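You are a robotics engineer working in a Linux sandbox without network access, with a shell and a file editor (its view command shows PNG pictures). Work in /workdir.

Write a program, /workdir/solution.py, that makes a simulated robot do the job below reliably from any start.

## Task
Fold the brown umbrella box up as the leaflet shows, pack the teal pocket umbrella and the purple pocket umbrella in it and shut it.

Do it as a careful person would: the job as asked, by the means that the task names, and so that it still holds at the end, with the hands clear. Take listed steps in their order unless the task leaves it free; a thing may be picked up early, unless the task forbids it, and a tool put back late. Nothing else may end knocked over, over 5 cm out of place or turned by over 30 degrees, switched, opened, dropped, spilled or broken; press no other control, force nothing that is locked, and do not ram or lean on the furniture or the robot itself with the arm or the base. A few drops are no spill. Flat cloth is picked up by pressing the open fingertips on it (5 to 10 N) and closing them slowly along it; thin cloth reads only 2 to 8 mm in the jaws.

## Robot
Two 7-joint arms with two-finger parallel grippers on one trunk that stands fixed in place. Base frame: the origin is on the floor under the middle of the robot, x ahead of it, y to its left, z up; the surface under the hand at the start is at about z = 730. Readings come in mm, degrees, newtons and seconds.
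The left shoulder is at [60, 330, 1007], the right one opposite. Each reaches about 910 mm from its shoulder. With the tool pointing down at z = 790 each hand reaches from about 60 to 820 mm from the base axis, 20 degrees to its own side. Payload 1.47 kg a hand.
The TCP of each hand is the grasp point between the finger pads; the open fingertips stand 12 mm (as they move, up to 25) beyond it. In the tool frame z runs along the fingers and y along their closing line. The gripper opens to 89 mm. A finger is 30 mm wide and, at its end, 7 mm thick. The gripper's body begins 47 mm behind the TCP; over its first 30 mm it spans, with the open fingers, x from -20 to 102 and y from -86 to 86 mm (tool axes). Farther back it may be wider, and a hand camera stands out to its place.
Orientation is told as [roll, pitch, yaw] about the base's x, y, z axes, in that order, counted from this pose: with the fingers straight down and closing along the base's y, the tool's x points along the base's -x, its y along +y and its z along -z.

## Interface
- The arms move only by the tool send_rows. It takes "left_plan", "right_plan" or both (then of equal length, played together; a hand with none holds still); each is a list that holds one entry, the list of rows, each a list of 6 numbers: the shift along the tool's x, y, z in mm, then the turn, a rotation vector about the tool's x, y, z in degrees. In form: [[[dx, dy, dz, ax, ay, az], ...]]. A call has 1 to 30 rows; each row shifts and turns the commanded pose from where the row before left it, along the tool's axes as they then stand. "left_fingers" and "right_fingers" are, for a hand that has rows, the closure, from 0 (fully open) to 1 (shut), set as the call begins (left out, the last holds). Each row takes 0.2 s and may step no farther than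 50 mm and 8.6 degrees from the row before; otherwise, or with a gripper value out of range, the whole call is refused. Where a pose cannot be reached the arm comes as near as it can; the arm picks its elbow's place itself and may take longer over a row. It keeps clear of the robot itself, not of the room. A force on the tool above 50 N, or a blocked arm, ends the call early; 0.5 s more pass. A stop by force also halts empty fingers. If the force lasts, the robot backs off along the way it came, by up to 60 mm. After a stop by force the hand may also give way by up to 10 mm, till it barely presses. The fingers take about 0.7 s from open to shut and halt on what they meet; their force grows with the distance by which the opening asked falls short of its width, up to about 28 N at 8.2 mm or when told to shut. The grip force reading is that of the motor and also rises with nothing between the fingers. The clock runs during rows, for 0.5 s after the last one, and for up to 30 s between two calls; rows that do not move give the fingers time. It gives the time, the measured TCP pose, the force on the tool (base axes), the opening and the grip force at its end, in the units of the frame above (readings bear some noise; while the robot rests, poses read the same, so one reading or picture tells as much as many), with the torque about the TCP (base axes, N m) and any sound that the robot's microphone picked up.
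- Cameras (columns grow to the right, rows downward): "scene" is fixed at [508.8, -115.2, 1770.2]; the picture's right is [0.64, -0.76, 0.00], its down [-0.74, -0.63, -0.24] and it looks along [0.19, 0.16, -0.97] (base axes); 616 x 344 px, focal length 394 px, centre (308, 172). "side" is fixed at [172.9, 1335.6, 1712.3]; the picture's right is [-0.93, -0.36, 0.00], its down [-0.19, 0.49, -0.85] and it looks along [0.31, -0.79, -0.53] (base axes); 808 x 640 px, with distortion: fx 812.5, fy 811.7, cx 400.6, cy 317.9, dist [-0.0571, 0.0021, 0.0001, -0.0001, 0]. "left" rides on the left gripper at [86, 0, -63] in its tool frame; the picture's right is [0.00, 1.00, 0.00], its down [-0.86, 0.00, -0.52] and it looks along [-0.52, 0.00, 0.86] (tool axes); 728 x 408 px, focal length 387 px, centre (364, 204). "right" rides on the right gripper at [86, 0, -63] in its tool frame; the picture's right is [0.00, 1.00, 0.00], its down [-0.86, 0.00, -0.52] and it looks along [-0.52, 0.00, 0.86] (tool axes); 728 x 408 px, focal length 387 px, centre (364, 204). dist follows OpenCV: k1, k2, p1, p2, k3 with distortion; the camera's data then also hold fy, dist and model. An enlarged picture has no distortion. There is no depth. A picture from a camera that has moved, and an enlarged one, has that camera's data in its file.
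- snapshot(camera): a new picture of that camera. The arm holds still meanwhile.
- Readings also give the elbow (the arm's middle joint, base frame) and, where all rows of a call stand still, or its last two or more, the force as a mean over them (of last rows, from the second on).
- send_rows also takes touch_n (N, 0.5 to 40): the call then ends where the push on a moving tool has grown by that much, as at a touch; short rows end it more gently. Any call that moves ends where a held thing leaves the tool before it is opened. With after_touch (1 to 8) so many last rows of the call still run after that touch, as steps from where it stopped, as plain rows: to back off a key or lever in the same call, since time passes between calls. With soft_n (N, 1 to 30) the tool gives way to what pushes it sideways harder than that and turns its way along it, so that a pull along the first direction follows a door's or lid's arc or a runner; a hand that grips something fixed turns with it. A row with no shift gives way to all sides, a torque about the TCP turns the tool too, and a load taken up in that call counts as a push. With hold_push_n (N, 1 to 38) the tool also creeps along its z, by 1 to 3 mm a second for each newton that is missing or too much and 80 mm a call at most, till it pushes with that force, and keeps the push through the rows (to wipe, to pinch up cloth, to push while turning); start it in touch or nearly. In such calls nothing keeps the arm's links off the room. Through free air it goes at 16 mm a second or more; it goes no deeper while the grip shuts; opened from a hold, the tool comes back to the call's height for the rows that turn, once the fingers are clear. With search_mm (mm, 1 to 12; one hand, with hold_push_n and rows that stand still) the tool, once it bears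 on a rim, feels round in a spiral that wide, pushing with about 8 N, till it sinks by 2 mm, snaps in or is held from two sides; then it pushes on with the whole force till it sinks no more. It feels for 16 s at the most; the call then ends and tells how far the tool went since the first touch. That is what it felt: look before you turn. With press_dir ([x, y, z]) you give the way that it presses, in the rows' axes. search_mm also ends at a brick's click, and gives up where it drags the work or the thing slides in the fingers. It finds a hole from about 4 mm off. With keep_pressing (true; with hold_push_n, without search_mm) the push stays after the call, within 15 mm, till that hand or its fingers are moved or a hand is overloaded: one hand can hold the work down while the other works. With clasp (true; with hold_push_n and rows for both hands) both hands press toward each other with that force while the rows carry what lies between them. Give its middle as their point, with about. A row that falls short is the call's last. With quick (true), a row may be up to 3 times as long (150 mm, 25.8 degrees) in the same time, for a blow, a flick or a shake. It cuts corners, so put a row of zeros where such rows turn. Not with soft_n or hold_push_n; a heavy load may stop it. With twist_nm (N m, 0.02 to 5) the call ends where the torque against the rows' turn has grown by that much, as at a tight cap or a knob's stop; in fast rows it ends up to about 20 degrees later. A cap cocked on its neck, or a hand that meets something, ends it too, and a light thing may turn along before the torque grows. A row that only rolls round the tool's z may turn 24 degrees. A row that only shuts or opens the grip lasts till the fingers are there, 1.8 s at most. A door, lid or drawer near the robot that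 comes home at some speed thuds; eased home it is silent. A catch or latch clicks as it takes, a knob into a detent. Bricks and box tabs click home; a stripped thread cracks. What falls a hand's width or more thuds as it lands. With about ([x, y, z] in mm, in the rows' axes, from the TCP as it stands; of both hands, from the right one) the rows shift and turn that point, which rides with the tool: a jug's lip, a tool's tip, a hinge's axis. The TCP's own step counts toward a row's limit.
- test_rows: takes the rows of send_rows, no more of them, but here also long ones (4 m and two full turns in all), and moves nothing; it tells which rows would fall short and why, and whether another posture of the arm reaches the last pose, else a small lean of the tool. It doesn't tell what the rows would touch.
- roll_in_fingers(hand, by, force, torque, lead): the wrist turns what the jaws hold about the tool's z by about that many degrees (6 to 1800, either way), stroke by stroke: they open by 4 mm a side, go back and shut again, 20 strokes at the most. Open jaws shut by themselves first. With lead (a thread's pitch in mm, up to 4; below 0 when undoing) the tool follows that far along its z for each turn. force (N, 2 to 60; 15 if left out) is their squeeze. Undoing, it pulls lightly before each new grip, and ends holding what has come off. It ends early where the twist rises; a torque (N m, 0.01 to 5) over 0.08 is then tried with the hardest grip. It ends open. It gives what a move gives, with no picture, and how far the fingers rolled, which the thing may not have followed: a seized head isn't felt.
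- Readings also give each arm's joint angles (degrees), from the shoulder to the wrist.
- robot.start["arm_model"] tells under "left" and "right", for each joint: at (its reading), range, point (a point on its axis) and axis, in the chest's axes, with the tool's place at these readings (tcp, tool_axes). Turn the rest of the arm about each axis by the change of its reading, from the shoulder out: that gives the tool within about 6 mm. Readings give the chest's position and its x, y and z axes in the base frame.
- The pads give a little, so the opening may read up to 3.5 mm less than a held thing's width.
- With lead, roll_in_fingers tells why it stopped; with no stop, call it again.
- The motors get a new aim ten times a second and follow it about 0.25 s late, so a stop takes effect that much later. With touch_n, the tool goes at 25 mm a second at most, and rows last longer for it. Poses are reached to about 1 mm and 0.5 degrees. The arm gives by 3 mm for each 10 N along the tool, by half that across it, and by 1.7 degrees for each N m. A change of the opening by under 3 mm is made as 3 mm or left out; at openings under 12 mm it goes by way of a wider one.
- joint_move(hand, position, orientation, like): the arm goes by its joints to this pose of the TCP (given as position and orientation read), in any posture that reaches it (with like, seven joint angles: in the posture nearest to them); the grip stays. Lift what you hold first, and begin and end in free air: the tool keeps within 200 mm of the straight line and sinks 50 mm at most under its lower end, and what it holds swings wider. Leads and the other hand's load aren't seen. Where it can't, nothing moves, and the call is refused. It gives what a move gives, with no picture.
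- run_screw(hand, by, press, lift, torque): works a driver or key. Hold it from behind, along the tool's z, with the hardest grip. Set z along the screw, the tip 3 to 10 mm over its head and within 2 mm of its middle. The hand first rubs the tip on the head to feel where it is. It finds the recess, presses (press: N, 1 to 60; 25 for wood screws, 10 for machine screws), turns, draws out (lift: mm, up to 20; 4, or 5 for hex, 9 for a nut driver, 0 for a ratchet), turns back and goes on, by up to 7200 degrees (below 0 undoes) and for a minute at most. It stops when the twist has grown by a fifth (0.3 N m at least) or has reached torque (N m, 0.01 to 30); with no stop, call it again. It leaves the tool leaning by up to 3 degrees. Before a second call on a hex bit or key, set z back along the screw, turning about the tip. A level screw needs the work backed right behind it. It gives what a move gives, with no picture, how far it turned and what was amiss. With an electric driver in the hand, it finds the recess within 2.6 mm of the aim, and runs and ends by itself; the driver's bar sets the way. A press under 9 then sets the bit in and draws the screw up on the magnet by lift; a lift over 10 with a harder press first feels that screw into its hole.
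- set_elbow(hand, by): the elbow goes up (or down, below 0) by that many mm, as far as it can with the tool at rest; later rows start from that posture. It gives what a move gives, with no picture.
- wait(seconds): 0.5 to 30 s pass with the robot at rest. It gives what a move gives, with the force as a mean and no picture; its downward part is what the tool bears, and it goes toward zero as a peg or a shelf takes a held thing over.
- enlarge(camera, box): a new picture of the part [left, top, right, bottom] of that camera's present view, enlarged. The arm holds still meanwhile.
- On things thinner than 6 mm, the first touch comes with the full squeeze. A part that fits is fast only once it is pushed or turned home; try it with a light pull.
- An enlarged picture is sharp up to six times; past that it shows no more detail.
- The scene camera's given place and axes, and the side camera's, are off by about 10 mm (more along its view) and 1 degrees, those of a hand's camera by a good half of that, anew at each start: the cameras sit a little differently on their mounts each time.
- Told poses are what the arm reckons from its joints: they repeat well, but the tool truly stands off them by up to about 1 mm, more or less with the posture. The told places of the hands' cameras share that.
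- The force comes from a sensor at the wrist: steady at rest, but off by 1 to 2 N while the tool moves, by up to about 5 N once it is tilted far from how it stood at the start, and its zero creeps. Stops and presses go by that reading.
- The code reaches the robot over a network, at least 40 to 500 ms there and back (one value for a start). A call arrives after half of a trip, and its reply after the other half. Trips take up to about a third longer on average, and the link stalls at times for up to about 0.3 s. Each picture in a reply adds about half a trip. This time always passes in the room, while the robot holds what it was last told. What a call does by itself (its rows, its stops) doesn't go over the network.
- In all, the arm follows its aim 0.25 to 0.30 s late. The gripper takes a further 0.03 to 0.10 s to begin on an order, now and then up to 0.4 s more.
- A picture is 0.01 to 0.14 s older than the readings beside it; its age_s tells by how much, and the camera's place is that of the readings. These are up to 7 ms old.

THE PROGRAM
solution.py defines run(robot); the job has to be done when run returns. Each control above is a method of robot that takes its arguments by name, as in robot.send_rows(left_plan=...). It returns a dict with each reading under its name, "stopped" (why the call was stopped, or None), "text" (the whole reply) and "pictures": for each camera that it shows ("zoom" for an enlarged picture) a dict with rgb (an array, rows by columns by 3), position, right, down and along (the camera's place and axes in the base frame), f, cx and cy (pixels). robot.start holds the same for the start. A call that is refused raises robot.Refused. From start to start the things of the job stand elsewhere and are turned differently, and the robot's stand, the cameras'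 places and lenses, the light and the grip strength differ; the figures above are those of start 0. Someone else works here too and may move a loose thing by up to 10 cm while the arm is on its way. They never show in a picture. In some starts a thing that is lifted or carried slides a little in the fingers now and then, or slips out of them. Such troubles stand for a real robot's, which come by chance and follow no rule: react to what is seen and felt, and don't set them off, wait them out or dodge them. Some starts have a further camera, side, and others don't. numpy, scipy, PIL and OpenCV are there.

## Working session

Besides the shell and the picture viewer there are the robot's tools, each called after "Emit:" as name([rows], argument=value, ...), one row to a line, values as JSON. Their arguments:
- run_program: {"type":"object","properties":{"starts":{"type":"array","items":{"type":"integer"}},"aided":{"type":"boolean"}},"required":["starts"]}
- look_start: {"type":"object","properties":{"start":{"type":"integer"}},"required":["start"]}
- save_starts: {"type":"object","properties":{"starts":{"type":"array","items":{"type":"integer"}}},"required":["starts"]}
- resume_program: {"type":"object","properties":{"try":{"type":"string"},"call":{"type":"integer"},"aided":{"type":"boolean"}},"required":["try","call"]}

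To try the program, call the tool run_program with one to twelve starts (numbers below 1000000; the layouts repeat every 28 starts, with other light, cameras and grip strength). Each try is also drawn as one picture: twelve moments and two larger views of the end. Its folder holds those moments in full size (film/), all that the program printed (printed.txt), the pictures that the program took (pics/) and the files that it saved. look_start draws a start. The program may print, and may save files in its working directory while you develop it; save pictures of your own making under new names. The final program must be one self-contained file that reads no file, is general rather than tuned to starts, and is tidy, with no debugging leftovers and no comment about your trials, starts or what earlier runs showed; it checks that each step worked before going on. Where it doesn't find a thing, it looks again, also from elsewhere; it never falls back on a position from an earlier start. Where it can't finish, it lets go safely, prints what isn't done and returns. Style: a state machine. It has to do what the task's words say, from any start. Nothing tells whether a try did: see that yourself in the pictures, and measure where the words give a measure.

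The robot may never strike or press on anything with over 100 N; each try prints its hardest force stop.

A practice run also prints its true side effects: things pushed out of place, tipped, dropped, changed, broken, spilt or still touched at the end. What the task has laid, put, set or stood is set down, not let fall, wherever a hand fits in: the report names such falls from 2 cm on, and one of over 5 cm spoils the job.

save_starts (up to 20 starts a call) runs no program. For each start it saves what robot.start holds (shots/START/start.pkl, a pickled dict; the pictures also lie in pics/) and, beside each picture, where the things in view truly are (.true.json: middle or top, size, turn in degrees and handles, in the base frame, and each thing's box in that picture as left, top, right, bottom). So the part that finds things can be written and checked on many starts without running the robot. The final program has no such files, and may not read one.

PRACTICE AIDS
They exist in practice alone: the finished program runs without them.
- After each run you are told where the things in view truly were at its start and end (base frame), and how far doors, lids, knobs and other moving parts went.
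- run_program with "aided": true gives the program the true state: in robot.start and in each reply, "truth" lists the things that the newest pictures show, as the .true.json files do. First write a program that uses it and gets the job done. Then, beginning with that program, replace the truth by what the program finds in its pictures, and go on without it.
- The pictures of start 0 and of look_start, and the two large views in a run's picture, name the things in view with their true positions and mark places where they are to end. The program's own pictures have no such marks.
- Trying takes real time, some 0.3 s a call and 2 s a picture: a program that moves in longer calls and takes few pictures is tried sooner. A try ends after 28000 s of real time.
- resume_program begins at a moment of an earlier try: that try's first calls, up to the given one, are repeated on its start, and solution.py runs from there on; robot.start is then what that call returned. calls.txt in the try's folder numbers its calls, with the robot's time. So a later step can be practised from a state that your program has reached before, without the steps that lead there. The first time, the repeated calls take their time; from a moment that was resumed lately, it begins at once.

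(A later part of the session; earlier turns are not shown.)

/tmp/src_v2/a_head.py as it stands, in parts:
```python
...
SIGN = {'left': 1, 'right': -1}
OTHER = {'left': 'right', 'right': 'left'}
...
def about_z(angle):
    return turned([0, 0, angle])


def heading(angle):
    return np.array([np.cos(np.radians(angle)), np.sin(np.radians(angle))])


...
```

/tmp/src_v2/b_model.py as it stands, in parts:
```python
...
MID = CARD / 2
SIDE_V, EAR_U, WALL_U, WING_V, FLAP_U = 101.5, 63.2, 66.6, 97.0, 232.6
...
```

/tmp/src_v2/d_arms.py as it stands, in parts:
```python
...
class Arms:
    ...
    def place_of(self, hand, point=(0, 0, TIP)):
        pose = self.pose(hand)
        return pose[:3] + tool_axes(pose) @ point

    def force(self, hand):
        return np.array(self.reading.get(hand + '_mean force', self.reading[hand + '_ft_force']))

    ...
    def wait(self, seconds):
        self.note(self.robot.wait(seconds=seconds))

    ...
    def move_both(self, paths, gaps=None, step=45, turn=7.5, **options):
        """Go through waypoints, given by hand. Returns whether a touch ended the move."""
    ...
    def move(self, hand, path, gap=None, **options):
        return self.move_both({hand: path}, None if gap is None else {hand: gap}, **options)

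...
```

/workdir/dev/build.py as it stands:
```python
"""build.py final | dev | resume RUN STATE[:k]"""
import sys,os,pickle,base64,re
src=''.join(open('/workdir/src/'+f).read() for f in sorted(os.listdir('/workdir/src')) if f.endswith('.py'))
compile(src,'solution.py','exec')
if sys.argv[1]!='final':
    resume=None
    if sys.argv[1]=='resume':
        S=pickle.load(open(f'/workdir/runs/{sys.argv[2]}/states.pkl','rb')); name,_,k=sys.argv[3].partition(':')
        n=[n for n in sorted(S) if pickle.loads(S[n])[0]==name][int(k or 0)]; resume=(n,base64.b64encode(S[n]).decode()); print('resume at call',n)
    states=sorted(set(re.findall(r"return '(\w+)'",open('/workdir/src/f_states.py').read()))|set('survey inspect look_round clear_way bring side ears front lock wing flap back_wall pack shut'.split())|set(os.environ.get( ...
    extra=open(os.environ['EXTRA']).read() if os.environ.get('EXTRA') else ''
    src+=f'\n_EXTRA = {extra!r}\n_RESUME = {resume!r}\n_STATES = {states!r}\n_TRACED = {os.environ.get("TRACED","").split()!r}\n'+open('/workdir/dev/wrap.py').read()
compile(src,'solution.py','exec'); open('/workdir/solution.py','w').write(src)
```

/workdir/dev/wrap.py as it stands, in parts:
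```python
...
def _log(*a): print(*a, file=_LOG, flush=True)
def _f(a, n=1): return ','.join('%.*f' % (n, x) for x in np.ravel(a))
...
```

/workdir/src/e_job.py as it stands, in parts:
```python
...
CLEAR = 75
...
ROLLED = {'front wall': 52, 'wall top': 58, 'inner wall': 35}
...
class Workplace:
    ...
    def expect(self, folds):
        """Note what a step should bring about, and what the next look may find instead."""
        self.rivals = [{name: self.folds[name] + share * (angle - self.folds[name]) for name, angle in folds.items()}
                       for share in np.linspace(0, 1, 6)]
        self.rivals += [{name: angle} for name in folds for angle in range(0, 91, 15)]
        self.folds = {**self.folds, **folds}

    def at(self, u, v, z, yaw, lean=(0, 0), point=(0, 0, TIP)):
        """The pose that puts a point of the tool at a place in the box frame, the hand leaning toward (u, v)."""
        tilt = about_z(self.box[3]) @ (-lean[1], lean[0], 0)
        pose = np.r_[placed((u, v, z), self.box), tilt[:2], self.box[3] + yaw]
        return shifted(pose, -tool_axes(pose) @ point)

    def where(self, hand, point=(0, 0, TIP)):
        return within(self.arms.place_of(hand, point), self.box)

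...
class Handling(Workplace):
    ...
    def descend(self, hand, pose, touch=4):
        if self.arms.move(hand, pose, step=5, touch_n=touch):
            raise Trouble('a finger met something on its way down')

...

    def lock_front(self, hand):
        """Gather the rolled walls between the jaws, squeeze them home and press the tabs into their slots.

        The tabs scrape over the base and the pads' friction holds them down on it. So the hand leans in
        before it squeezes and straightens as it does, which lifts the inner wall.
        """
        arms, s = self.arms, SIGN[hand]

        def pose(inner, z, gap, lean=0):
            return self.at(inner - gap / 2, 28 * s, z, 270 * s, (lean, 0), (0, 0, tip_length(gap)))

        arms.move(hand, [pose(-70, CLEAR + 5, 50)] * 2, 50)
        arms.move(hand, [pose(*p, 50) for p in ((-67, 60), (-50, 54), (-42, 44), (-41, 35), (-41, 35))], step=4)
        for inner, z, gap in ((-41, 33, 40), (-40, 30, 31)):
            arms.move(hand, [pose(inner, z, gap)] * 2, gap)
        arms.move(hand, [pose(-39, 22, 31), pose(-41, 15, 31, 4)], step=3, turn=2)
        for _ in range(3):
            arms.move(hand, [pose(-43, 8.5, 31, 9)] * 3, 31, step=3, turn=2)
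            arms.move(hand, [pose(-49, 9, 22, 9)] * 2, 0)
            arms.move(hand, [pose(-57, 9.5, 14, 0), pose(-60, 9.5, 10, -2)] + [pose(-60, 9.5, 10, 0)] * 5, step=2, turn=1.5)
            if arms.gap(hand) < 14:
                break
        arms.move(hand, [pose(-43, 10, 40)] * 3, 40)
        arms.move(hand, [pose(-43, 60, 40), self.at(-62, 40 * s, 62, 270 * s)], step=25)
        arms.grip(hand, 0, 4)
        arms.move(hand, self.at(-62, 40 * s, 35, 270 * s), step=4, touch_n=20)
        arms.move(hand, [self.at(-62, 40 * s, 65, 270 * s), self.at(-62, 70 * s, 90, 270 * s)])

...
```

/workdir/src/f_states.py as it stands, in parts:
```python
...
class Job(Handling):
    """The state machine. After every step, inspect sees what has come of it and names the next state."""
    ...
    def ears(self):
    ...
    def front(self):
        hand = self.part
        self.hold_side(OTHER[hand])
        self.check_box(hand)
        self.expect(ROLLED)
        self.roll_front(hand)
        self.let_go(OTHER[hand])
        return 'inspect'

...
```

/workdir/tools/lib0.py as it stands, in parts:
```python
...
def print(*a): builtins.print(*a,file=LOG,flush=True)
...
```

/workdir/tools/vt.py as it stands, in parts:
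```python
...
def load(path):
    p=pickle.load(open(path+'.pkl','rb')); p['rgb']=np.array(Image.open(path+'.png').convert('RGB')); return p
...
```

```bash
cd /workdir; for d in runs/03[2-9]_* runs/04*; do [ -f $d/log.txt ] || continue; awk -v d=$d '/^roll_front/{f=1;n=0;next} f{n++; if(n==2){a=$0} if(n==3){print d, a " || " $0; f=0}}' $d/log.txt | sed 's/  */ /g' | cut -c1-230; done | head -90
```

```text
runs/032_start0 #113 t251 L -175.4,26.4,-15.9 F0.3,0.3,-0.1 g0 || #114 t258 L -78.1,25.7,73.2 F-1.9,0.8,1.0 g0 fw=80 iw=6 lfe=87 ls=80 rfe=89 rs=89 wt=12 box=504,3,731/-1/0
runs/032_start11 #114 t243 L -176.0,25.0,-16.1 F-0.1,-0.2,0.1 g0 box=472,-98,731/1/0 || #115 t250 L -78.1,24.6,73.0 F-2.3,-0.2,0.8 g0 fw=79 iw=7 lfe=87 ls=78 rfe=89 wt=16 box=475,-97,731/0/0
runs/032_start17 #113 t222 L -176.1,24.8,-16.7 F-0.5,-0.3,-1.0 g0 box=474,90,731/0/0 || #114 t229 L -78.3,24.9,72.9 F-2.7,-0.8,0.5 g0 fw=78 iw=7 lfe=86 ls=78 rfe=89 wt=18 box=477,91,731/-1/0
runs/032_start21 #114 t252 L -175.5,25.2,-17.2 F0.1,0.4,-0.5 g0 box=501,22,731/0/0 || #115 t259 L -78.1,25.3,72.2 F-1.8,-0.7,-0.1 g0 fw=84 iw=6 lfe=88 ls=80 rfe=89 wt=8 box=504,22,731/0/0
runs/032_start3 #113 t274 L -176.1,24.9,-16.4 F-0.1,-0.5,-0.2 g0 box=500,-47,731/0/0 || #114 t281 L -78.1,25.0,72.7 F-2.4,-0.8,0.7 g0 fw=81 iw=6 lfe=87 ls=80 rfe=89 wt=14 box=503,-47,731/0/0
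runs/032_start5 #114 t268 L -175.8,24.8,-16.5 F0.3,0.0,0.3 g0 box=475,-29,731/0/0 || #115 t274 L -78.6,25.0,72.4 F-1.9,-0.8,0.5 g0 fw=83 iw=6 lfe=88 ls=79 rfe=89 wt=7 box=478,-28,731/-1/0
runs/032_start6 #113 t224 L -176.6,25.4,-16.8 F0.7,-0.0,-0.3 g0 || #114 t231 L -78.8,25.2,72.3 F-2.4,-0.8,0.3 g0 fw=82 iw=6 lfe=88 ls=78 rfe=89 wt=8 box=426,15,731/0/0
runs/032_start9 #113 t222 L -176.3,25.1,-16.7 F-0.2,-0.1,0.2 g0 box=423,-3,731/0/0 || #114 t229 L -78.8,25.1,73.0 F-2.0,-0.7,0.8 g0 fw=78 iw=7 lfe=87 ls=79 rfe=89 wt=18 box=426,-2,731/0/0
runs/033_start0 #113 t247 L -176.1,24.6,-16.4 F0.4,0.3,-0.2 g0 || #114 t254 L -78.7,24.6,73.3 F-1.7,-0.3,1.5 g0 fw=76 iw=8 lfe=86 ls=79 rfe=89 wt=21 box=501,5,731/-1/0
runs/033_start11 #114 t245 L -175.5,24.9,-16.7 F0.1,-0.4,-0.3 g0 box=466,-98,731/1/0 || #115 t252 L -78.1,24.6,72.8 F-2.2,-0.2,0.2 g0 fw=79 iw=7 lfe=87 ls=78 rfe=89 wt=16 box=469,-97,731/0/0
runs/033_start17 #113 t223 L -174.9,25.3,-16.8 F-0.6,0.3,-0.9 g0 || #114 t230 L -78.2,25.5,72.1 F-2.9,0.8,-1.0 g0 fw=77 iw=6 lfe=86 ls=79 rfe=89 wt=18 box=467,91,731/-1/0
runs/033_start21 #114 t254 L -175.6,24.2,-15.9 F0.0,0.2,-0.4 g0 box=500,20,731/1/0 || #115 t261 L -78.8,24.9,72.6 F-1.8,-0.2,-1.3 g0 fw=83 iw=6 lfe=88 ls=79 rfe=89 wt=8 box=502,21,732/0/0
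runs/033_start3 #113 t272 L -176.1,24.5,-16.4 F-0.0,-0.4,-0.3 g0 box=498,-49,731/0/0 || #114 t279 L -78.8,25.1,72.6 F-2.1,-0.6,0.2 g0 fw=84 iw=6 lfe=88 ls=79 rfe=89 wt=7 box=501,-48,731/0/0
runs/033_start5 #114 t266 L -176.1,24.9,-16.5 F0.2,-0.1,0.4 g0 || #115 t273 L -78.7,25.2,72.7 F-1.7,1.0,0.7 g0 fw=83 iw=6 lfe=88 ls=79 rfe=89 wt=7 box=470,-29,731/-1/0
runs/033_start6 #113 t222 L -176.8,25.2,-16.1 F-0.1,-0.6,0.0 g0 box=417,13,731/0/0 || #114 t229 L -78.8,24.9,73.0 F-2.3,0.7,0.2 g0 fw=79 iw=6 lfe=87 ls=78 rfe=89 wt=14 box=420,14,731/0/0
runs/033_start9 #113 t222 L -176.4,25.1,-16.4 F0.1,0.1,0.0 g0 || #114 t228 L -78.5,25.3,72.6 F-1.9,-0.7,-0.7 g0 fw=81 iw=6 lfe=87 ls=79 rfe=89 wt=12 box=418,-4,731/0/0
runs/034_start100 #116 t230 L -176.2,24.7,-16.1 F0.6,-0.2,0.0 g0 || #117 t236 L -79.4,25.1,72.5 F-1.3,-1.1,0.0 g0 fw=82 iw=6 lbe=89 lfe=88 ls=80 rfe=89 rs=89 wt=11 box=504,3,731/0/0
runs/034_start101 #114 t254 L -175.9,25.0,-16.8 F-0.1,0.2,-0.3 g0 || #115 t261 L -78.4,25.3,72.4 F-1.9,0.2,-1.0 g0 fw=84 iw=6 lfe=88 ls=80 rfe=89 wt=7 box=471,90,732/-1/0
runs/034_start102 #114 t243 L -176.1,24.6,-16.1 F0.5,0.1,0.0 g0 || #115 t250 L -78.0,25.3,72.5 F-1.5,0.2,0.9 g0 fw=82 iw=6 lfe=88 ls=78 rfe=89 wt=7 box=417,-36,731/0/0
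runs/034_start103 #135 t265 L -176.2,24.4,-16.5 F-0.0,-0.1,-0.1 g0 || #136 t272 L -78.9,25.3,72.4 F-2.1,-0.2,0.1 g0 fw=80 iw=6 lfe=87 ls=79 rfe=89 wt=12 box=471,26,731/0/0
runs/034_start104 #116 t235 L -176.1,25.1,-16.3 F0.2,-0.8,0.2 g0 || #117 t242 L -78.4,24.6,72.9 F-1.9,-2.3,-0.2 g0 fw=79 iw=6 lfe=87 ls=79 rfe=89 wt=17 box=470,-33,731/0/0
runs/034_start105 #117 t249 L -175.6,25.0,-16.9 F-0.3,-0.1,-0.1 g0 || #118 t256 L -79.0,25.0,72.3 F-2.3,-0.6,-0.5 g0 fw=82 iw=6 lfe=88 ls=80 rfe=89 wt=7 box=501,21,731/-1/0
runs/034_start106 #114 t255 L -175.6,24.8,-16.8 F-0.2,-0.4,0.1 g0 || #115 t261 L -78.1,24.8,72.4 F-1.9,-0.2,0.3 g0 fw=82 iw=6 lfe=88 ls=80 rfe=89 wt=9 box=471,16,731/-1/0
runs/034_start107 #119 t231 L -175.9,25.0,-16.3 F-0.2,0.1,0.0 g0 || #120 t238 L -78.7,25.1,73.0 F-2.3,-1.2,0.7 g0 fw=77 iw=7 lfe=86 ls=79 rfe=89 wt=18 box=470,-55,731/-1/0
runs/034_start108 #115 t228 L -175.5,24.7,-16.1 F0.3,-0.2,0.6 g0 || #116 t235 L -78.4,24.8,72.9 F-1.9,0.2,0.7 g0 fw=84 iw=6 lfe=88 ls=80 rfe=89 wt=7 box=472,4,732/0/0
runs/034_start109 #121 t251 L -175.8,24.4,-16.1 F-0.1,0.3,0.0 g0 || #122 t258 L -79.0,24.8,72.9 F-2.1,-1.1,0.2 g0 fw=76 iw=6 lfe=86 ls=79 rfe=89 wt=19 box=472,12,731/-1/0
runs/034_start110 #114 t220 L -175.5,25.4,-16.8 F-0.5,0.6,-0.1 g0 box=414,-1,731/0/0 || #115 t226 L -78.0,25.5,72.2 F-2.4,0.2,0.4 g0 fw=81 iw=6 lfe=87 ls=78 rfe=89 wt=11 box=418,0,731/0/0
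runs/034_start111 #120 t263 L -176.0,24.8,-16.8 F0.9,-0.3,0.3 g0 || #121 t270 L -78.7,25.2,72.7 F-1.2,-1.1,1.0 g0 fw=82 iw=6 lfe=88 ls=79 rfe=89 wt=8 box=473,-12,731/-1/0
runs/038_start123 #118 t261 L -175.7,24.5,-16.7 F-0.3,-0.1,-0.2 g0 box=466,-99,731/0/0 || #119 t268 L -78.4,24.8,72.5 F-2.1,-1.3,0.5 g0 fw=80 iw=7 lfe=87 ls=79 rfe=89 wt=14 box=469,-98,731/-1/0
runs/038_start127 #115 t238 L -176.1,24.7,-16.3 F0.2,0.2,0.4 g0 box=411,-1,731/0/0 || #116 t245 L -79.0,25.0,73.0 F-2.5,-1.1,1.0 g0 fw=76 iw=7 lfe=86 ls=79 rfe=89 wt=20 box=416,0,731/0/0
runs/038_start134 #114 t283 L -175.5,24.7,-17.1 F-0.2,0.1,-0.2 g0 || #115 t290 L -77.7,25.0,72.7 F-2.1,0.4,0.7 g0 fw=83 iw=6 lfe=88 ls=80 rfe=89 wt=9 box=471,12,731/0/0
runs/038_start151 #115 t288 L -175.2,24.2,-15.9 F0.2,-0.4,0.2 g0 || #116 t295 L -78.2,24.4,73.2 F-1.9,-1.4,0.8 g0 fw=77 iw=7 lfe=86 ls=79 rfe=89 wt=18 box=467,-96,731/0/0
runs/038_start154 #115 t282 L -176.3,24.9,-16.0 F-0.3,-0.2,0.0 g0 box=415,-2,731/1/0 || #116 t289 L -78.4,24.9,73.4 F-2.8,0.0,1.4 g0 fw=77 iw=7 lfe=86 ls=80 rfe=89 wt=20 box=418,-1,731/0/0
runs/038_start162 #116 t237 L -175.7,24.5,-16.2 F0.1,0.4,0.4 g0 || #117 t244 L -78.7,24.6,72.6 F-1.7,-0.9,0.9 g0 fw=78 iw=7 lfe=86 ls=78 rfe=89 wt=16 box=470,11,731/-1/0
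runs/038_start179 #116 t268 L -176.0,24.1,-16.0 F-0.2,-0.0,0.1 g0 box=469,-95,731/0/0 || #117 t275 L -78.7,24.5,72.4 F-1.9,-1.3,0.0 g0 fw=82 iw=6 lfe=88 ls=79 rfe=89 wt=7 box=473,-95,731/-1/0
runs/038_start22 #116 t228 L -176.0,24.4,-16.7 F-0.2,-0.6,-0.1 g0 || #117 t235 L -78.9,25.0,73.3 F-2.1,-0.8,0.4 g0 fw=78 iw=6 lfe=87 ls=79 rfe=89 wt=17 box=470,11,731/0/0
runs/039_start1000 #114 t224 L -176.1,25.2,-16.5 F0.6,0.6,0.0 g0 || #115 t231 L -78.6,24.7,72.8 F-1.4,-0.6,1.1 g0 fw=78 iw=7 lfe=87 ls=80 rfe=89 wt=17 box=471,-32,731/0/0
runs/039_start1001 #117 t239 L -176.2,24.9,-16.5 F-0.0,-0.1,0.3 g0 || #118 t245 L -78.6,25.1,72.8 F-2.2,0.1,1.1 g0 fw=81 iw=6 lfe=87 ls=79 rfe=89 rs=89 wt=11 box=504,22,731/0/0
runs/039_start1002 #114 t229 L -176.4,24.8,-16.6 F0.0,-0.2,-0.1 g0 || #115 t236 L -78.5,25.3,72.9 F-1.8,-1.4,0.6 g0 fw=79 iw=7 lfe=87 ls=79 rfe=89 wt=17 box=471,12,731/-1/0
runs/039_start1003 #116 t227 L -176.9,25.2,-16.4 F-0.1,0.1,0.2 g0 || #117 t234 L -78.6,24.9,73.8 F-2.2,-0.8,1.4 g0 fw=78 iw=7 lfe=86 ls=79 rfe=89 wt=17 box=468,-56,731/0/0
runs/039_start1004 #115 t257 L -176.6,24.8,-17.3 F-0.7,-0.3,0.0 g0 box=467,4,731/-1/0 || #116 t264 L -78.5,24.9,72.3 F-2.5,0.1,0.0 g0 fw=83 iw=6 lfe=88 ls=80 rfe=89 wt=7 box=471,4,731/-1/0
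runs/039_start1005 #115 t226 L -176.4,24.4,-16.7 F0.1,0.0,0.0 g0 box=468,10,731/0/0 || #116 t233 L -78.1,24.7,72.3 F-1.9,0.9,0.3 g0 fw=80 iw=6 lfe=87 ls=79 rfe=89 wt=14 box=472,11,731/-1/0
runs/039_start1006 #114 t244 L -176.3,24.9,-16.5 F0.2,0.4,-0.7 g0 || #115 t251 L -78.4,25.2,72.2 F-1.6,0.5,-0.7 g0 fw=84 iw=6 lfe=88 ls=79 rfe=89 wt=7 box=419,-2,732/-1/0
runs/039_start1007 #114 t261 L -176.2,24.9,-16.5 F-0.3,-0.2,-0.1 g0 box=467,-16,731/0/0 || #115 t268 L -79.2,25.1,72.5 F-2.4,0.6,0.0 g0 fw=82 iw=6 lfe=88 ls=79 rfe=89 wt=8 box=470,-15,731/-1/0
runs/039_start1008 #115 t245 L -175.7,25.1,-16.3 F0.3,0.1,-0.1 g0 || #116 t252 L -78.6,25.0,72.6 F-1.6,-1.1,-0.1 g0 fw=82 iw=6 lfe=87 ls=78 rfe=89 wt=9 box=505,4,731/-1/0
runs/039_start1009 #114 t230 L -176.0,24.1,-17.0 F0.2,-0.2,-0.1 g0 || #115 t236 L -77.9,24.8,72.6 F-1.8,0.6,0.5 g0 fw=83 iw=6 lfe=88 ls=79 rfe=89 wt=8 box=471,4,731/-1/0
runs/039_start1010 #115 t238 L -176.3,24.9,-16.7 F-0.2,0.0,0.7 g0 box=466,3,731/0/0 || #116 t245 L -79.1,24.9,72.8 F-2.1,-0.3,-0.1 g0 fw=81 iw=6 lfe=87 ls=79 rfe=89 wt=12 box=469,4,731/-1/0
runs/039_start1011 #115 t257 L -175.5,24.3,-16.9 F0.3,0.0,0.1 g0 box=501,-49,731/0/0 || #116 t264 L -77.9,24.7,72.5 F-1.8,-0.5,0.7 g0 fw=84 iw=6 lfe=88 ls=79 rfe=89 wt=7 box=504,-49,731/-1/0
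runs/041_start2000 #154 t301 L -175.3,24.7,-16.2 F0.7,-0.5,0.1 g0 || #155 t308 L -77.4,25.4,73.1 F0.5,-0.4,-0.1 g0 fw=5 iw=-1 wt=11 box=421,1,731/0/0
runs/041_start2000 #173 t354 L -175.1,24.5,-16.7 F0.8,-0.6,0.2 g0 || #174 t360 L -77.1,24.8,72.7 F0.5,-0.6,0.1 g0 fw=6 ls=83 rs=89 wt=14 box=426,8,731/-1/0
runs/041_start2000 #192 t406 L -176.6,25.0,-16.7 F0.6,-0.5,0.2 g0 box=425,13,731/0/0 || #193 t413 L -77.5,24.7,72.4 F0.5,-0.4,0.2 g0 wt=15 box=429,14,731/-1/0
runs/041_start2000 #226 t482 L -175.7,25.4,-15.9 F0.8,-0.3,0.3 g0 rs=89 || #227 t490 L -78.0,25.7,73.0 F0.7,-0.3,0.2 g0 lbe=89 rbe=88 wt=16 box=435,21,731/-1/0
runs/041_start2000 #254 t555 L -175.7,24.8,-16.1 F0.9,-0.4,0.2 g0 || #255 t562 L -77.8,25.6,72.8 F0.8,-0.4,0.3 g0 iw=0 wt=17 box=418,5,731/0/0
runs/041_start2001 #114 t231 L -176.2,25.4,-16.2 F0.1,-0.0,0.4 g0 || #115 t238 L -78.5,25.0,73.0 F-2.1,0.0,1.3 g0 fw=82 iw=6 lfe=88 ls=79 rfe=89 wt=8 box=419,16,731/0/0
runs/041_start2002 #132 t274 L -175.5,24.5,-16.8 F0.2,-0.3,0.5 g0 || #133 t280 L -78.2,24.9,72.6 F-1.7,0.0,1.2 g0 fw=84 iw=6 lfe=88 ls=78 rfe=89 wt=8 box=419,-3,731/0/0
runs/041_start2003 #131 t241 L -176.7,24.8,-16.6 F-0.3,0.0,0.0 g0 || #132 t248 L -78.8,24.9,72.8 F-2.2,-1.0,1.5 g0 fw=75 iw=7 lfe=86 ls=78 rfe=89 wt=23 box=418,-2,731/0/0
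runs/041_start2004 #152 t325 L -175.8,24.9,-17.0 F0.2,0.3,-0.4 g0 || #153 t332 L -78.3,24.7,72.9 F-1.5,-0.8,0.9 g0 fw=77 iw=7 lfe=86 ls=80 rfe=89 wt=18 box=506,4,731/-1/0
runs/041_start2005 #134 t262 L -175.7,25.1,-16.2 F0.1,0.4,0.2 g0 || #135 t268 L -78.0,24.9,72.7 F-1.7,-0.3,0.1 g0 fw=82 iw=6 lfe=88 ls=79 rfe=89 wt=9 box=471,89,731/-1/0
runs/041_start2006 #165 t284 L -175.8,24.9,-17.5 F-0.7,-0.2,0.2 g0 || #166 t291 L -78.2,24.9,72.1 F-2.6,-0.1,1.2 g0 fw=83 iw=6 lfe=88 ls=77 rfe=89 wt=7 box=416,-37,731/0/0
runs/041_start2007 #114 t227 L -176.2,25.2,-16.3 F-0.3,0.3,0.0 g0 box=467,27,731/0/0 || #115 t234 L -78.7,25.1,72.6 F-2.3,-1.0,0.2 g0 fw=79 iw=6 lfe=87 ls=80 rfe=89 wt=16 box=470,28,731/-1/0
```

```bash
cd /workdir; head -60 runs/041_start2000/log.txt | cut -c1-200; ls runs/041_start2000/film; python3 - <<'E'
import pickle
S=pickle.load(open('/workdir/runs/041_start2000/states.pkl','rb'))
for n in sorted(S):
    name,d,aim=pickle.loads(S[n])
    print(n,name,d['edge'],d['box'].round(1),d['places'])
    if n>150:break
E
```

```text
PLAN {np.str_('ears'): 1, np.str_('umb'): 1, np.str_('front'): 0, np.str_('lock'): 0}
==== survey call 0 t0 cpu0 None
   #1 t3 L -17.3,183.0,257.6 F0.0,0.1,-0.1 g89 R -147.3,-109.1,257.9 F0.2,0.0,-0.4 g89 box=508,-22,731/25/0 teal=520,244,744/13/0 purple=517,-294,744/0/0
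   #2 pic left 
   #3 pic right 
   #4 t9 L 127.7,162.2,238.9 F0.0,0.0,0.1 g89 R -35.7,-202.6,239.1 F-0.1,0.0,0.0 g89 
   #5 pic left 
   #6 pic right 
   #7 t14 L 93.8,111.7,248.2 F-0.3,0.0,0.0 g89 R -20.3,-144.2,248.1 F-0.0,-0.1,0.1 g89 
   #8 pic left 
   #9 pic right 
   #10 t16 L 66.9,101.1,138.0 F-0.1,-0.1,0.1 g89 R -30.6,-118.1,138.5 F-0.1,0.1,0.0 g89 
   #11 pic left 
   #12 pic right 
   calib 508.4,-22.3,730.2,25.1,3.7,-0.5,6.4,-0.2,0.2,-0.5,-0.2,-0.2,-0.1,0.0,4.0,-6.9,-0.3,0.2,0.7,-0.2,0.2,0.2,0.1,-0.1 err 0.2,-0.5/0.1 sd 0.6,0.7,1.0 ag 1.00,1.00,1.00,1.00,1.00,0.94,1.00,0.99
==== inspect call 12 t16 cpu4 J 18,16,8,112,-3,52,118 | 90,46,-82,113,50,69,78
find_box()
   #13 t20 L 29.7,135.4,177.2 F-0.0,-0.1,-0.1 g89 R 29.5,-135.4,177.3 F-0.2,-0.2,-0.2 g89 
   #14 t22 set_elbow J 20,3,7,121,-0,55,143 | 42,23,-25,97,11,62,79 [right hand out of reach,: row 1] 
   #15 pic left 
   #16 pic right 
   fit 508.2,-22.7,730.2,25.1 err -0.1,-0.7/0.1 sure sd 0.2,0.2,0.1 ag 1.00,0.94 
==== side call 16 t22 cpu4 right
hold(left 0 45)
   #17 t25 L -0.0,44.2,45.5 F0.4,-1.1,0.7 g0 
   #18 t28 L 0.8,44.6,8.1 F0.3,-0.9,0.4 g0 STOP touch 
   #19 t29 L 1.1,44.2,7.5 F-1.5,3.1,12.7 g0 box=509,-22,731/25/0
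   #20 t31 L 1.1,44.1,7.5 F-2.4,2.1,27.5 g0 
check_box(right)
   #21 pic right 
   fit 509.0,-23.4,730.2,25.0 err -0.6,-1.3/-0.0 sure sd 0.3,0.3,0.1 ag 0.88 
fold_up(right 43 -270 142 50 35)
   #22 t33 R -1.4,-167.4,40.6 F-0.2,-0.1,0.4 g50 
   #23 t37 R -1.2,-165.7,-1.5 F0.1,0.0,0.0 g50 STOP touch 
   #24 t38 R -0.7,-160.1,-1.1 F1.6,-9.1,-0.3 g50 
   #25 t40 R -0.3,-158.9,3.2 F0.5,-8.6,-1.1 g50 rs=10
   #26 t44 R 0.3,-116.6,34.0 F-0.1,-3.7,2.0 g50 rs=91
   #27 t46 R -0.2,-91.3,24.9 F-0.9,-5.0,3.6 g50 rbe=-4 rfe=-4 rs=136
   #28 t49 R -0.0,-90.3,23.5 F-1.9,-4.8,5.5 g50 rbe=-10 rfe=-10 rs=139
   #29 t51 R -0.1,-90.2,23.4 F-1.5,-4.6,5.1 g50 
   #30 t53 R -0.1,-90.2,23.3 F-1.4,-4.6,5.0 g50 rbe=-11 rfe=-11
   #31 t55 R 0.0,-90.3,23.3 F-1.4,-4.5,5.0 g50 rs=140
   #32 t58 R -0.1,-138.0,74.4 F-0.0,0.1,-0.1 g50 rbe=-1 rfe=-1 rs=82
let_go(left)
   #33 t59 L -1.1,48.8,77.6 F0.5,-0.7,0.3 g0 box=508,-21,731/25/0
==== inspect call 33 t59 cpu4 J 23,13,11,132,23,20,129 | 40,25,-23,111,12,47,76
find_box()
   #34 t60 L 30.5,134.8,176.8 F-0.0,-0.1,0.2 g89 R 29.7,-134.7,177.0 F-0.1,0.0,-0.1 g89 
   #35 pic left 
   #36 pic right 
   fit 507.8,-22.2,730.2,25.0 err -0.7,-1.0/-0.0 sure sd 0.2,0.2,0.1 ag 1.00,0.91 rs=85(+3) rfe=-2(-1) rbe=-2(-1)
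==== bring call 36 t60 cpu4 left
slide(right -180 413,0,730,0 50)
   #37 t65 R -0.6,-102.2,58.7 F-0.1,0.0,-0.1 g40 
   #38 t68 R -0.3,-102.5,16.1 F-0.1,0.0,-0.1 g40 
   #39 t70 R -0.5,-102.4,15.1 F-0.0,0.1,-0.0 g3 rs=90 box=508,-22,732/25/0
   #40 t74 R -120.3,-32.9,15.9 F-0.0,0.1,0.0 g3 box=413,0,732/0/0
let_go(right)
   #41 t75 R 0.1,-103.0,15.9 F0.0,0.1,-0.0 g33 rs=82
   #42 t76 R 0.2,-102.4,94.6 F-0.2,0.0,-0.1 g33 
00_0s.png
01_28s.png
02_53s.png
03_91s.png
04_118s.png
05_153s.png
06_196s.png
07_247s.png
08_308s.png
09_423s.png
10_523s.png
11_589s.png
0 survey None [550.   0. 730.   0.] {}
12 inspect [301.   0.] [508.4 -22.3 730.2  25.1] {}
16 side [301.   0.] [508.2 -22.7 730.2  25.1] {}
33 inspect [301.   0.] [509.  -23.4 730.2  25. ] {}
36 bring [301.   0.] [507.8 -22.2 730.2  25. ] {'folding': array([413.        ,   0.        , 730.21392081,   0.        ])}
42 inspect [301.   0.] [4.127e+02 2.000e-01 7.302e+02 0.000e+00] {'folding': array([413.        ,   0.        , 730.21392081,   0.        ])}
45 side [301.   0.] [ 4.126e+02 -6.000e-01  7.302e+02  3.000e-01] {'folding': array([413.        ,   0.        , 730.21392081,   0.        ])}
62 inspect [301.   0.] [4.136e+02 2.000e-01 7.302e+02 4.000e-01] {'folding': array([413.        ,   0.        , 730.21392081,   0.        ])}
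65 ears [301.   0.] [ 4.125e+02 -2.000e+00  7.302e+02  5.000e-01] {'folding': array([413.        ,   0.        , 730.21392081,   0.        ])}
82 inspect [301.   0.] [ 4.134e+02 -7.000e-01  7.302e+02  5.000e-01] {'folding': array([413.        ,   0.        , 730.21392081,   0.        ])}
85 ears [301.   0.] [394.9 -91.3 730.2  -9.9] {'folding': array([413.        ,   0.        , 730.21392081,   0.        ])}
92 look_round [301.   0.] [394.9 -91.3 730.2  -9.9] {'folding': array([413.        ,   0.        , 730.21392081,   0.        ])}
96 inspect [301.   0.] [394.9 -91.3 730.2  -9.9] {'folding': array([413.        ,   0.        , 730.21392081,   0.        ])}
105 ears [301.   0.] [ 4.136e+02 -2.400e+00  7.302e+02  5.000e-01] {'folding': array([413.        ,   0.        , 730.21392081,   0.        ])}
122 inspect [301.   0.] [ 4.119e+02 -3.100e+00  7.302e+02  4.000e-01] {'folding': array([413.        ,   0.        , 730.21392081,   0.        ])}
125 front [301.   0.] [335.7 -38.8 730.2  -4.2] {'folding': array([413.        ,   0.        , 730.21392081,   0.        ])}
132 look_round [301.   0.] [335.7 -38.8 730.2  -4.2] {'folding': array([413.        ,   0.        , 730.21392081,   0.        ])}
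136 inspect [301.   0.] [335.7 -38.8 730.2  -4.2] {'folding': array([413.        ,   0.        , 730.21392081,   0.        ])}
145 front [301.   0.] [ 4.148e+02 -2.400e+00  7.302e+02  4.000e-01] {'folding': array([413.        ,   0.        , 730.21392081,   0.        ])}
161 inspect [301.   0.] [4.192e+02 1.000e-01 7.302e+02 6.000e-01] {'folding': array([413.        ,   0.        , 730.21392081,   0.        ])}
```

```bash
cd /workdir; cat > dev/x_roll.py <<'E'
def roll_front(self, hand):
    arms, s, holder = self.arms, SIGN[hand], OTHER[hand]
    def pose(u, z):
        return self.at(u, 25 * s, z, 270 * s, (0, 10 * s))
    arms.move(hand, [pose(-182, CLEAR + 15), pose(-178, 35)], 0)
    self.descend(hand, pose(-176, -16))
    for a in (0, 5, 10, 15, 20, 25, 30, 37, 45, 60):
        _log('a', a)
        p = pose(-WALL_U - 10.7 - heading(a) @ (89.4, MID), 89.4 * heading(a)[1] - 16)
        arms.move_both({hand: [p] * 3}, step=7)
        _log('      holder', _f(self.where(holder)), _f(about_z(-self.box[3]) @ arms.force(holder)), P.T['box']['centre'], P.T['box']['yaw'])
    raise SystemExit
Job.roll_front = roll_front
globals()['P'] = P
E
EXTRA=dev/x_roll.py python3 dev/build.py resume 041_start2000 front:1
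```

```text
resume at call 145
```

Emit:
resume_program(try="041_start2000", call=145, aided=true)

```text
start 2000: the program ran to its end; ended at 316 s after 20 calls; force stops 0; side effects: umbrella box is still touched; umbrella box right side is still touched; umbrella box inner is still touched; picture: runs/042_start2000/film.png
truly, at the start (base frame, mm): brown umbrella box middle [508.0, -22.0, 731.0], turned -65.0 degrees; teal pocket umbrella middle [520.0, 244.0, 744.0], turned -77.0 degrees; brown umbrella box inside top [510.0, -21.0, 733.0], turned -65.0 degrees; purple pocket umbrella middle [517.0, -294.0, 744.0], turned -90.0 degrees; brown umbrella box left back ear middle [535.0, 127.0, 731.0], turned to 0.0 degrees (shut 90.0, open 0.0); brown umbrella box left side middle [456.0, 90.0, 731.0], turned to 0.0 degrees (shut 90.0, open 0.0); brown umbrella box left lid wing middle [618.0, 154.0, 731.0], turned to 0.0 degrees (shut 90.0, open 0.0); brown umbrella box back wall middle [588.0, 16.0, 731.0], turned to -0.0 degrees (shut 90.0, open 0.0); brown umbrella box left front ear middle [374.0, 51.0, 731.0], turned to -0.0 degrees (shut 90.0, open 0.0); brown umbrella box lid middle [663.0, 51.0, 731.0], turned to -0.0 degrees (shut 90.0, open 0.0); brown umbrella box right front ear middle [479.0, -172.0, 731.0], turned to -0.0 degrees (shut 90.0, open 0.0); brown umbrella box right side middle [561.0, -133.0, 731.0], turned to 0.0 degrees (shut 90.0, open 0.0); brown umbrella box lid flap middle [734.0, 84.0, 731.0], turned to 0.0 degrees (shut 90.0, open 0.0); brown umbrella box front wall middle [428.0, -59.0, 731.0], turned to -0.0 degrees (shut 90.0, open 0.0); brown umbrella box right back ear middle [640.0, -96.0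, 731.0], turned to 0.0 degrees (shut 90.0, open 0.0); brown umbrella box wall top middle [406.0, -70.0, 731.0], turned to -0.0 degrees (shut 90.0, open 0.0)
truly, at the end (base frame, mm): brown umbrella box middle [418.0, 1.0, 731.0], turned -90.0 degrees; teal pocket umbrella middle [520.0, 244.0, 744.0], turned -77.0 degrees; brown umbrella box inside top [420.0, 1.0, 733.0], turned -90.0 degrees; purple pocket umbrella middle [517.0, -294.0, 744.0], turned -90.0 degrees; brown umbrella box right side middle [419.0, -101.0, 753.0], turned to 89.1 degrees (shut 90.0, open 0.0); brown umbrella box right back ear middle [483.0, -76.0, 753.0], turned to 88.4 degrees (shut 90.0, open 0.0); brown umbrella box inner wall middle [310.0, 0.0, 787.0], turned to 11.6 degrees (shut 90.0, open 0.0); brown umbrella box wall top middle [319.0, 0.0, 764.0], turned to 16.6 degrees (shut 90.0, open 0.0); brown umbrella box front wall middle [336.0, 1.0, 746.0], turned to 43.4 degrees (shut 90.0, open 0.0); brown umbrella box right front ear middle [353.0, -74.0, 753.0], turned to 85.4 degrees (shut 90.0, open 0.0); brown umbrella box left front ear middle [349.0, 79.0, 756.0], turned to 78.5 degrees (shut 90.0, open 0.0); brown umbrella box back wall middle [507.0, 1.0, 731.0], turned to 0.2 degrees (shut 90.0, open 0.0); brown umbrella box right lid wing middle [593.0, -111.0, 732.0], turned to 0.2 degrees (shut 90.0, open 0.0); brown umbrella box left side middle [418.0, 105.0, 753.0], turned to 82.3 degrees (shut 90.0, open 0.0); brown umbrella box lid middle [590.0, 2.0, 732.0], turned to -0.1 degrees (shut 90.0, open 0.0); brown umbrella box left back ear middle [482.0, 82.0, 756.0], turned to 89.0 degrees (shut 90.0, open 0.0)
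truly, parts that move: brown umbrella box left back ear turns from 90 (shut) to 0 (open) degrees: 0 at the start, -15.3 to 153.5 on the way, 89 at the end; brown umbrella box left side turns from 90 (shut) to 0 (open) degrees: 0 at the start, 0 to 141.7 on the way, 82.3 at the end; brown umbrella box left lid wing turns from 90 (shut) to 0 (open) degrees: 0 at the start, 0 to 0 on the way, 0 at the end; brown umbrella box back wall turns from 90 (shut) to 0 (open) degrees: -0 at the start, -0 to 0.5 on the way, 0.2 at the end; brown umbrella box left front ear turns from 90 (shut) to 0 (open) degrees: -0 at the start, -15.4 to 135.6 on the way, 78.5 at the end; brown umbrella box lid turns from 90 (shut) to 0 (open) degrees: -0 at the start, -0.1 to -0 on the way, -0.1 at the end; brown umbrella box right front ear turns from 90 (shut) to 0 (open) degrees: -0 at the start, -11.1 to 132.2 on the way, 85.4 at the end; brown umbrella box right side turns from 90 (shut) to 0 (open) degrees: 0 at the start, 0 to 139.7 on the way, 89.1 at the end
```

```bash
cd /workdir; sed -n '/^roll_front/,$p' runs/042_start2000/log.txt | cut -c1-200; grep -n "" runs/042_start2000/log.txt | head -14 | cut -c1-200
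```

```text
1:==== front call 145 t0 cpu1 left
2:hold_side(right)
3:   #146 t283 R 25.3,-103.2,60.7 F0.2,0.3,0.2 g34 lbe=89 lfe=78 ls=84 rbe=88 rfe=76 rs=83 box=412,-1,731/1/0 teal=520,244,744/13/0 purple=517,-294,744/0/0
4:   #147 t286 R 25.0,-103.7,10.6 F-0.2,0.0,0.2 g34 
5:   #148 t288 R 25.2,-102.3,10.1 F-0.1,-0.1,0.0 g14 
6:   #149 t290 R 25.2,-101.2,1.2 F-0.1,-0.2,0.8 g14 STOP touch 
7:   #150 t291 R 25.2,-101.2,1.6 F-0.0,0.1,0.4 g3 rs=89 box=412,-1,732/1/0
8:   #151 t293 R 26.4,-100.3,1.6 F-4.9,-3.1,17.3 g3 box=413,0,731/1/0
9:check_box(left)
10:   #152 pic left 
11:   fit 413.5,-0.6,730.2,1.0 err 0.4,-0.6/-0.0 sure sd 0.3,0.2,0.1 ag 1.00 ls=88(+4) lfe=77(-0) lbe=90(+1) rs=92(+3) rfe=74(-2) rbe=90(+1)
12:   #153 t297 L -177.4,25.2,35.1 F0.6,-0.4,-0.1 g0 
13:   #154 t300 L -175.3,25.2,-16.0 F0.6,-0.2,0.0 g0 
14:a 0
```

```bash
cd /workdir; sed -n '14,$p' runs/042_start2000/log.txt | cut -c1-200
```

```text
a 0
   #155 t301 L -168.4,26.2,-17.3 F-3.3,0.7,0.1 g0 iw=-1 wt=-1 box=416,1,731/1/0
      holder 28.4,-101.8,1.9 -2.9,-2.4,19.0 [416.0, 1.0, 731.0] -89.0
a 5
   #156 t303 L -167.9,26.6,-9.7 F-3.3,0.7,-0.2 g0 fw=3 iw=1 wt=1
      holder 28.7,-101.7,1.9 -2.3,-1.9,18.6 [416.0, 1.0, 731.0] -89.0
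a 10
   #157 t304 L -166.7,26.3,-1.9 F-2.8,0.7,-0.3 g0 fw=6 iw=2 wt=3 box=416,1,732/0/0
      holder 28.9,-101.7,1.8 -3.1,-2.0,20.5 [416.0, 1.0, 732.0] -90.0
a 15
   #158 t306 L -165.4,26.0,5.9 F-3.5,0.9,-0.5 g0 fw=8 iw=4 rs=90 wt=4 box=417,1,734/0/1
      holder 29.5,-101.9,1.9 -2.7,-2.1,20.4 [417.0, 1.0, 734.0] -90.0
a 20
   #159 t308 L -162.8,25.9,13.1 F-3.1,0.7,-0.7 g0 fw=10 iw=6 wt=7 box=417,1,733/0/1
      holder 29.8,-101.9,1.9 -2.4,-2.0,20.2 [417.0, 1.0, 733.0] -90.0
a 25
   #160 t309 L -160.3,25.8,20.2 F-2.9,0.8,-1.2 g0 fw=13 iw=8 wt=9
      holder 30.0,-101.9,1.8 -2.1,-1.8,20.0 [417.0, 1.0, 733.0] -90.0
a 30
   #161 t311 L -157.2,26.1,26.7 F-3.8,1.6,-0.8 g0 fw=15 iw=9 rfe=77 rs=89 wt=11 box=418,1,732/0/0
      holder 30.3,-101.7,1.7 -1.5,-1.4,19.6 [418.0, 1.0, 732.0] -90.0
a 37
   #162 t312 L -151.1,26.1,36.5 F-3.5,0.3,-0.9 g0 fw=21 iw=11 rfe=78 rs=88 wt=13 box=418,1,731/0/0
      holder 30.4,-101.7,1.7 -1.3,-1.5,19.4 [418.0, 1.0, 731.0] -90.0
a 45
   #163 t314 L -143.4,26.2,45.7 F-4.5,0.6,0.1 g0 fw=27 iw=13 rfe=79 wt=15
      holder 30.6,-101.8,1.7 -1.1,-2.9,19.5 [418.0, 1.0, 731.0] -90.0
a 60
   #164 t316 L -123.6,24.8,61.8 F-3.5,0.4,2.4 g0 fw=43 iw=12 ls=82 rfe=85 rs=89 wt=17
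      holder 30.9,-101.6,1.7 -0.6,-2.1,19.3 [418.0, 1.0, 731.0] -90.0
   #165 pic scene fw=43 iw=12 lbe=89 lfe=78 ls=82 rbe=88 rfe=85 rs=89 wt=17 box=418,1,731/0/0 teal=520,244,744/13/0 purple=517,-294,744/0/0
END t316
```

```bash
cd /workdir; cp -r src /tmp/src_v3; python3 - <<'E'
import re
p='src/e_job.py'; s=open(p).read()
old=s[s.index("    def roll_front(self, hand):"):s.index("    def lock_front(self, hand):")]
new='''    def roll_front(self, hand, start):
        """Raise the front panels by the edge that overhangs the table, and roll them in over the ears.

        The finger reaches well below the edge, so that an edge that lags is only pressed the harder.
        """
        arms, s, holder = self.arms, SIGN[hand], OTHER[hand]

        def pose(u, z):
            return self.at(u, 25 * s, z, 270 * s, (0, 10 * s))

        def at_edge(angle, push=3.5):
            depth = np.interp(angle, (30, 75), (24, 16))
            return pose(push - WALL_U - 13.2 - heading(angle) @ (89.4, MID), 89.4 * heading(angle)[1] - depth)

        arms.move(hand, [pose(-182, CLEAR + 15), pose(-178, 35)], 0)
        self.descend(hand, at_edge(start, -7))
        box, held = self.box, arms.place_of(holder)
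        arms.move(hand, [at_edge(a) for a in (start, *np.linspace(start, 90, 16))], step=4)
        for path in (((-55, 73), (-40, 72), (-33, 61), (-31, 49), (-30, 39), (-33, 30)),
                     ((-34, 24), (-38, 18), (-42, 13), (-45, 10))):
            self.box = box + np.r_[(arms.place_of(holder) - held)[:2], 0, 0]
            arms.move(hand, [pose(*p) for p in path for _ in range(3)], step=6)
        arms.wait(5)
        arms.move(hand, [pose(-35, 12), pose(-25, 30), pose(-25, CLEAR + 5)], step=10)

'''
s=s.replace(old,new); open(p,'w').write(s)
p='src/f_states.py'; s=open(p).read()
s=s.replace('''        self.expect(ROLLED)
        self.roll_front(hand)
''','''        raised = np.clip(self.folds['front wall'] + self.folds['wall top'] / 2, 0, 80)
        self.expect(ROLLED)
        self.roll_front(hand, raised)
''')
open(p,'w').write(s)
E
cat > dev/x_stop.py <<'E'
def stop(self): raise SystemExit
Job.wing = stop
E
EXTRA=dev/x_stop.py python3 dev/build.py resume 041_start2000 front:1; sed -n '/^roll_front/,/==== wing/p' runs/039_start1000/log.txt | cut -c1-200
```

```text
resume at call 145
roll_front(left)
   #113 t221 L -178.5,25.6,35.1 F0.5,0.4,0.2 g0 box=468,-33,731/0/0
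   #114 t224 L -176.1,25.2,-16.5 F0.6,0.6,0.0 g0 
   #115 t231 L -78.6,24.7,72.8 F-1.4,-0.6,1.1 g0 fw=78 iw=7 lfe=87 ls=80 rfe=89 wt=17 box=471,-32,731/0/0
   #116 t238 L -26.1,24.6,33.8 F1.4,-0.6,5.3 g0 fw=91 iw=42 lfe=94 ls=88 rfe=90 wt=83 box=474,-31,731/-1/0
   #117 t241 L -36.6,24.5,16.9 F7.0,-0.1,8.4 g0 fw=88 iw=60 lfe=90 ls=90 wt=98 box=472,-30,731/0/0
   #118 t247 L -37.3,24.3,16.3 F6.4,-0.3,8.2 g0 R 23.2,-98.9,3.5 F-0.6,1.4,18.9 g3 rbe=89 wt=97 box=471,-30,731/0/0
   #119 t249 L -25.0,24.9,78.7 F0.7,0.3,0.3 g0 fw=51 iw=33 lfe=82 ls=84 rfe=87 wt=57
let_go(right)
   #120 t250 R 23.3,-101.7,-0.0 F1.0,-1.1,14.5 g34 rfe=81 rs=83 box=471,-28,731/0/0
   #121 t252 R 18.6,-101.3,86.2 F0.0,0.0,-0.3 g33 
==== inspect call 121 t252 cpu10 J 46,15,-8,124,17,36,116 | 34,11,-10,126,2,43,22
find_box()
   #122 t255 L 30.5,135.7,175.9 F0.7,0.5,0.2 g89 R 31.0,-135.5,176.5 F0.0,0.1,-0.1 g89 
   #123 pic left 
   #124 pic right 
   fit 470.3,-28.4,729.9,0.2 err -0.7,-0.4/0.2 sure sd 0.2,0.2,0.1 ag 1.00,1.00 fw=52(+2) wt=57(+0) iw=33(-0) ls=88(+4) lfe=77(-5) lbe=89(+1) rs=86(+3) rfe=77(-4) rbe=89(-1)
==== lock call 124 t255 cpu11 left
hold_side(right)
   #125 t259 R 24.8,-104.0,59.1 F-0.1,0.2,0.0 g34 
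   #126 t262 R 24.4,-103.4,9.6 F0.4,0.3,0.1 g34 
   #127 t263 R 24.7,-101.9,9.4 F0.0,0.0,0.1 g14 
   #128 t264 R 25.4,-101.9,3.5 F-0.0,-0.4,0.6 g14 STOP touch 
   #129 t266 R 25.3,-101.9,3.9 F-0.0,0.1,0.1 g3 fw=50 rfe=87 rs=90 box=471,-29,732/0/0
   #130 t268 R 26.7,-101.1,3.7 F-5.3,-3.1,17.3 g3 box=473,-28,731/0/0
check_box(left)
   #131 pic left 
   fit 472.7,-28.8,729.9,0.1 err -0.3,-0.8/0.1 sure sd 0.3,0.5,0.2 ag 1.00 fw=52(+2) wt=57(+0) iw=32(-1) ls=88(+4) lfe=77(-5) lbe=89(+1) rs=93(+3) rfe=77(-10) rbe=90(+1)
lock_front(left)
   #132 t270 L -95.9,28.5,80.8 F0.5,0.7,0.1 g50/0N 
   #133 t274 L -63.9,28.3,39.4 F1.9,2.4,6.3 g50/2N fw=74 iw=45 lfe=89 ls=90 rfe=88 wt=74
   #134 t275 L -59.5,28.3,38.5 F1.0,3.2,9.2 g41/3N iw=49 rfe=89 wt=71
   #135 t277 L -56.4,27.7,32.3 F1.0,0.1,0.7 g31/1N STOP left fw=85 iw=48 ls=89 wt=80
   #136 t277 L -55.8,28.0,31.0 F0.1,-0.1,2.7 g31/1N fw=86 wt=81
   #137 t279 L -55.4,28.0,16.3 F1.6,0.5,3.3 g31/1N fw=88 iw=52 lfe=90 ls=90 rfe=90 wt=95
   #138 t281 L -57.8,27.7,11.0 F0.1,0.2,5.5 g32/2N iw=58 wt=97
   #139 t282 L -60.0,27.8,11.5 F-4.0,2.0,8.0 g22/24N fw=91 iw=90 lfe=92 ls=89 rfe=92 wt=76
   #140 t285 L -62.7,28.2,11.1 F4.6,0.7,2.6 g9/23N fw=90 iw=109 lfe=90 rfe=90 wt=71 box=474,-27,731/0/0
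   #141 t286 L -63.1,28.1,9.5 F0.7,0.4,0.1 g40/0N iw=102 wt=76
   #142 t288 L -62.0,39.7,61.4 F0.8,0.5,0.0 g40/0N wt=77
   #143 t290 L -62.2,39.9,61.4 F0.8,0.5,-0.1 g0/21N iw=101 wt=78
   #144 t292 L -61.0,40.5,46.3 F-0.6,1.0,1.9 g0/21N STOP touch [heard: click, click] fw=89 iw=92 wt=87
   #145 t293 L -62.1,70.5,89.0 F0.5,0.3,-0.2 g0/20N 
let_go(right)
   #146 t294 R 26.1,-100.6,-0.1 F-0.9,-1.6,14.6 g34 box=474,-24,731/0/0
   #147 t296 R 23.4,-100.5,87.3 F0.0,0.1,-0.2 g33 
==== inspect call 147 t296 cpu11 J 48,8,-8,130,1,43,129 | 35,12,-10,124,3,44,22
find_box()
   #148 t299 L 31.3,135.5,177.1 F0.8,0.4,0.1 g89 R 30.1,-135.8,176.1 F-0.0,-0.2,0.0 g89 
   #149 pic left 
   #150 pic right 
   fit 473.6,-25.0,729.9,0.1 err -0.4,-1.0/0.1 sure sd 0.1,0.2,0.1 ag 1.00,1.00 lbe=89(+1) rbe=89(+0)
==== wing call 150 t299 cpu11 left
```

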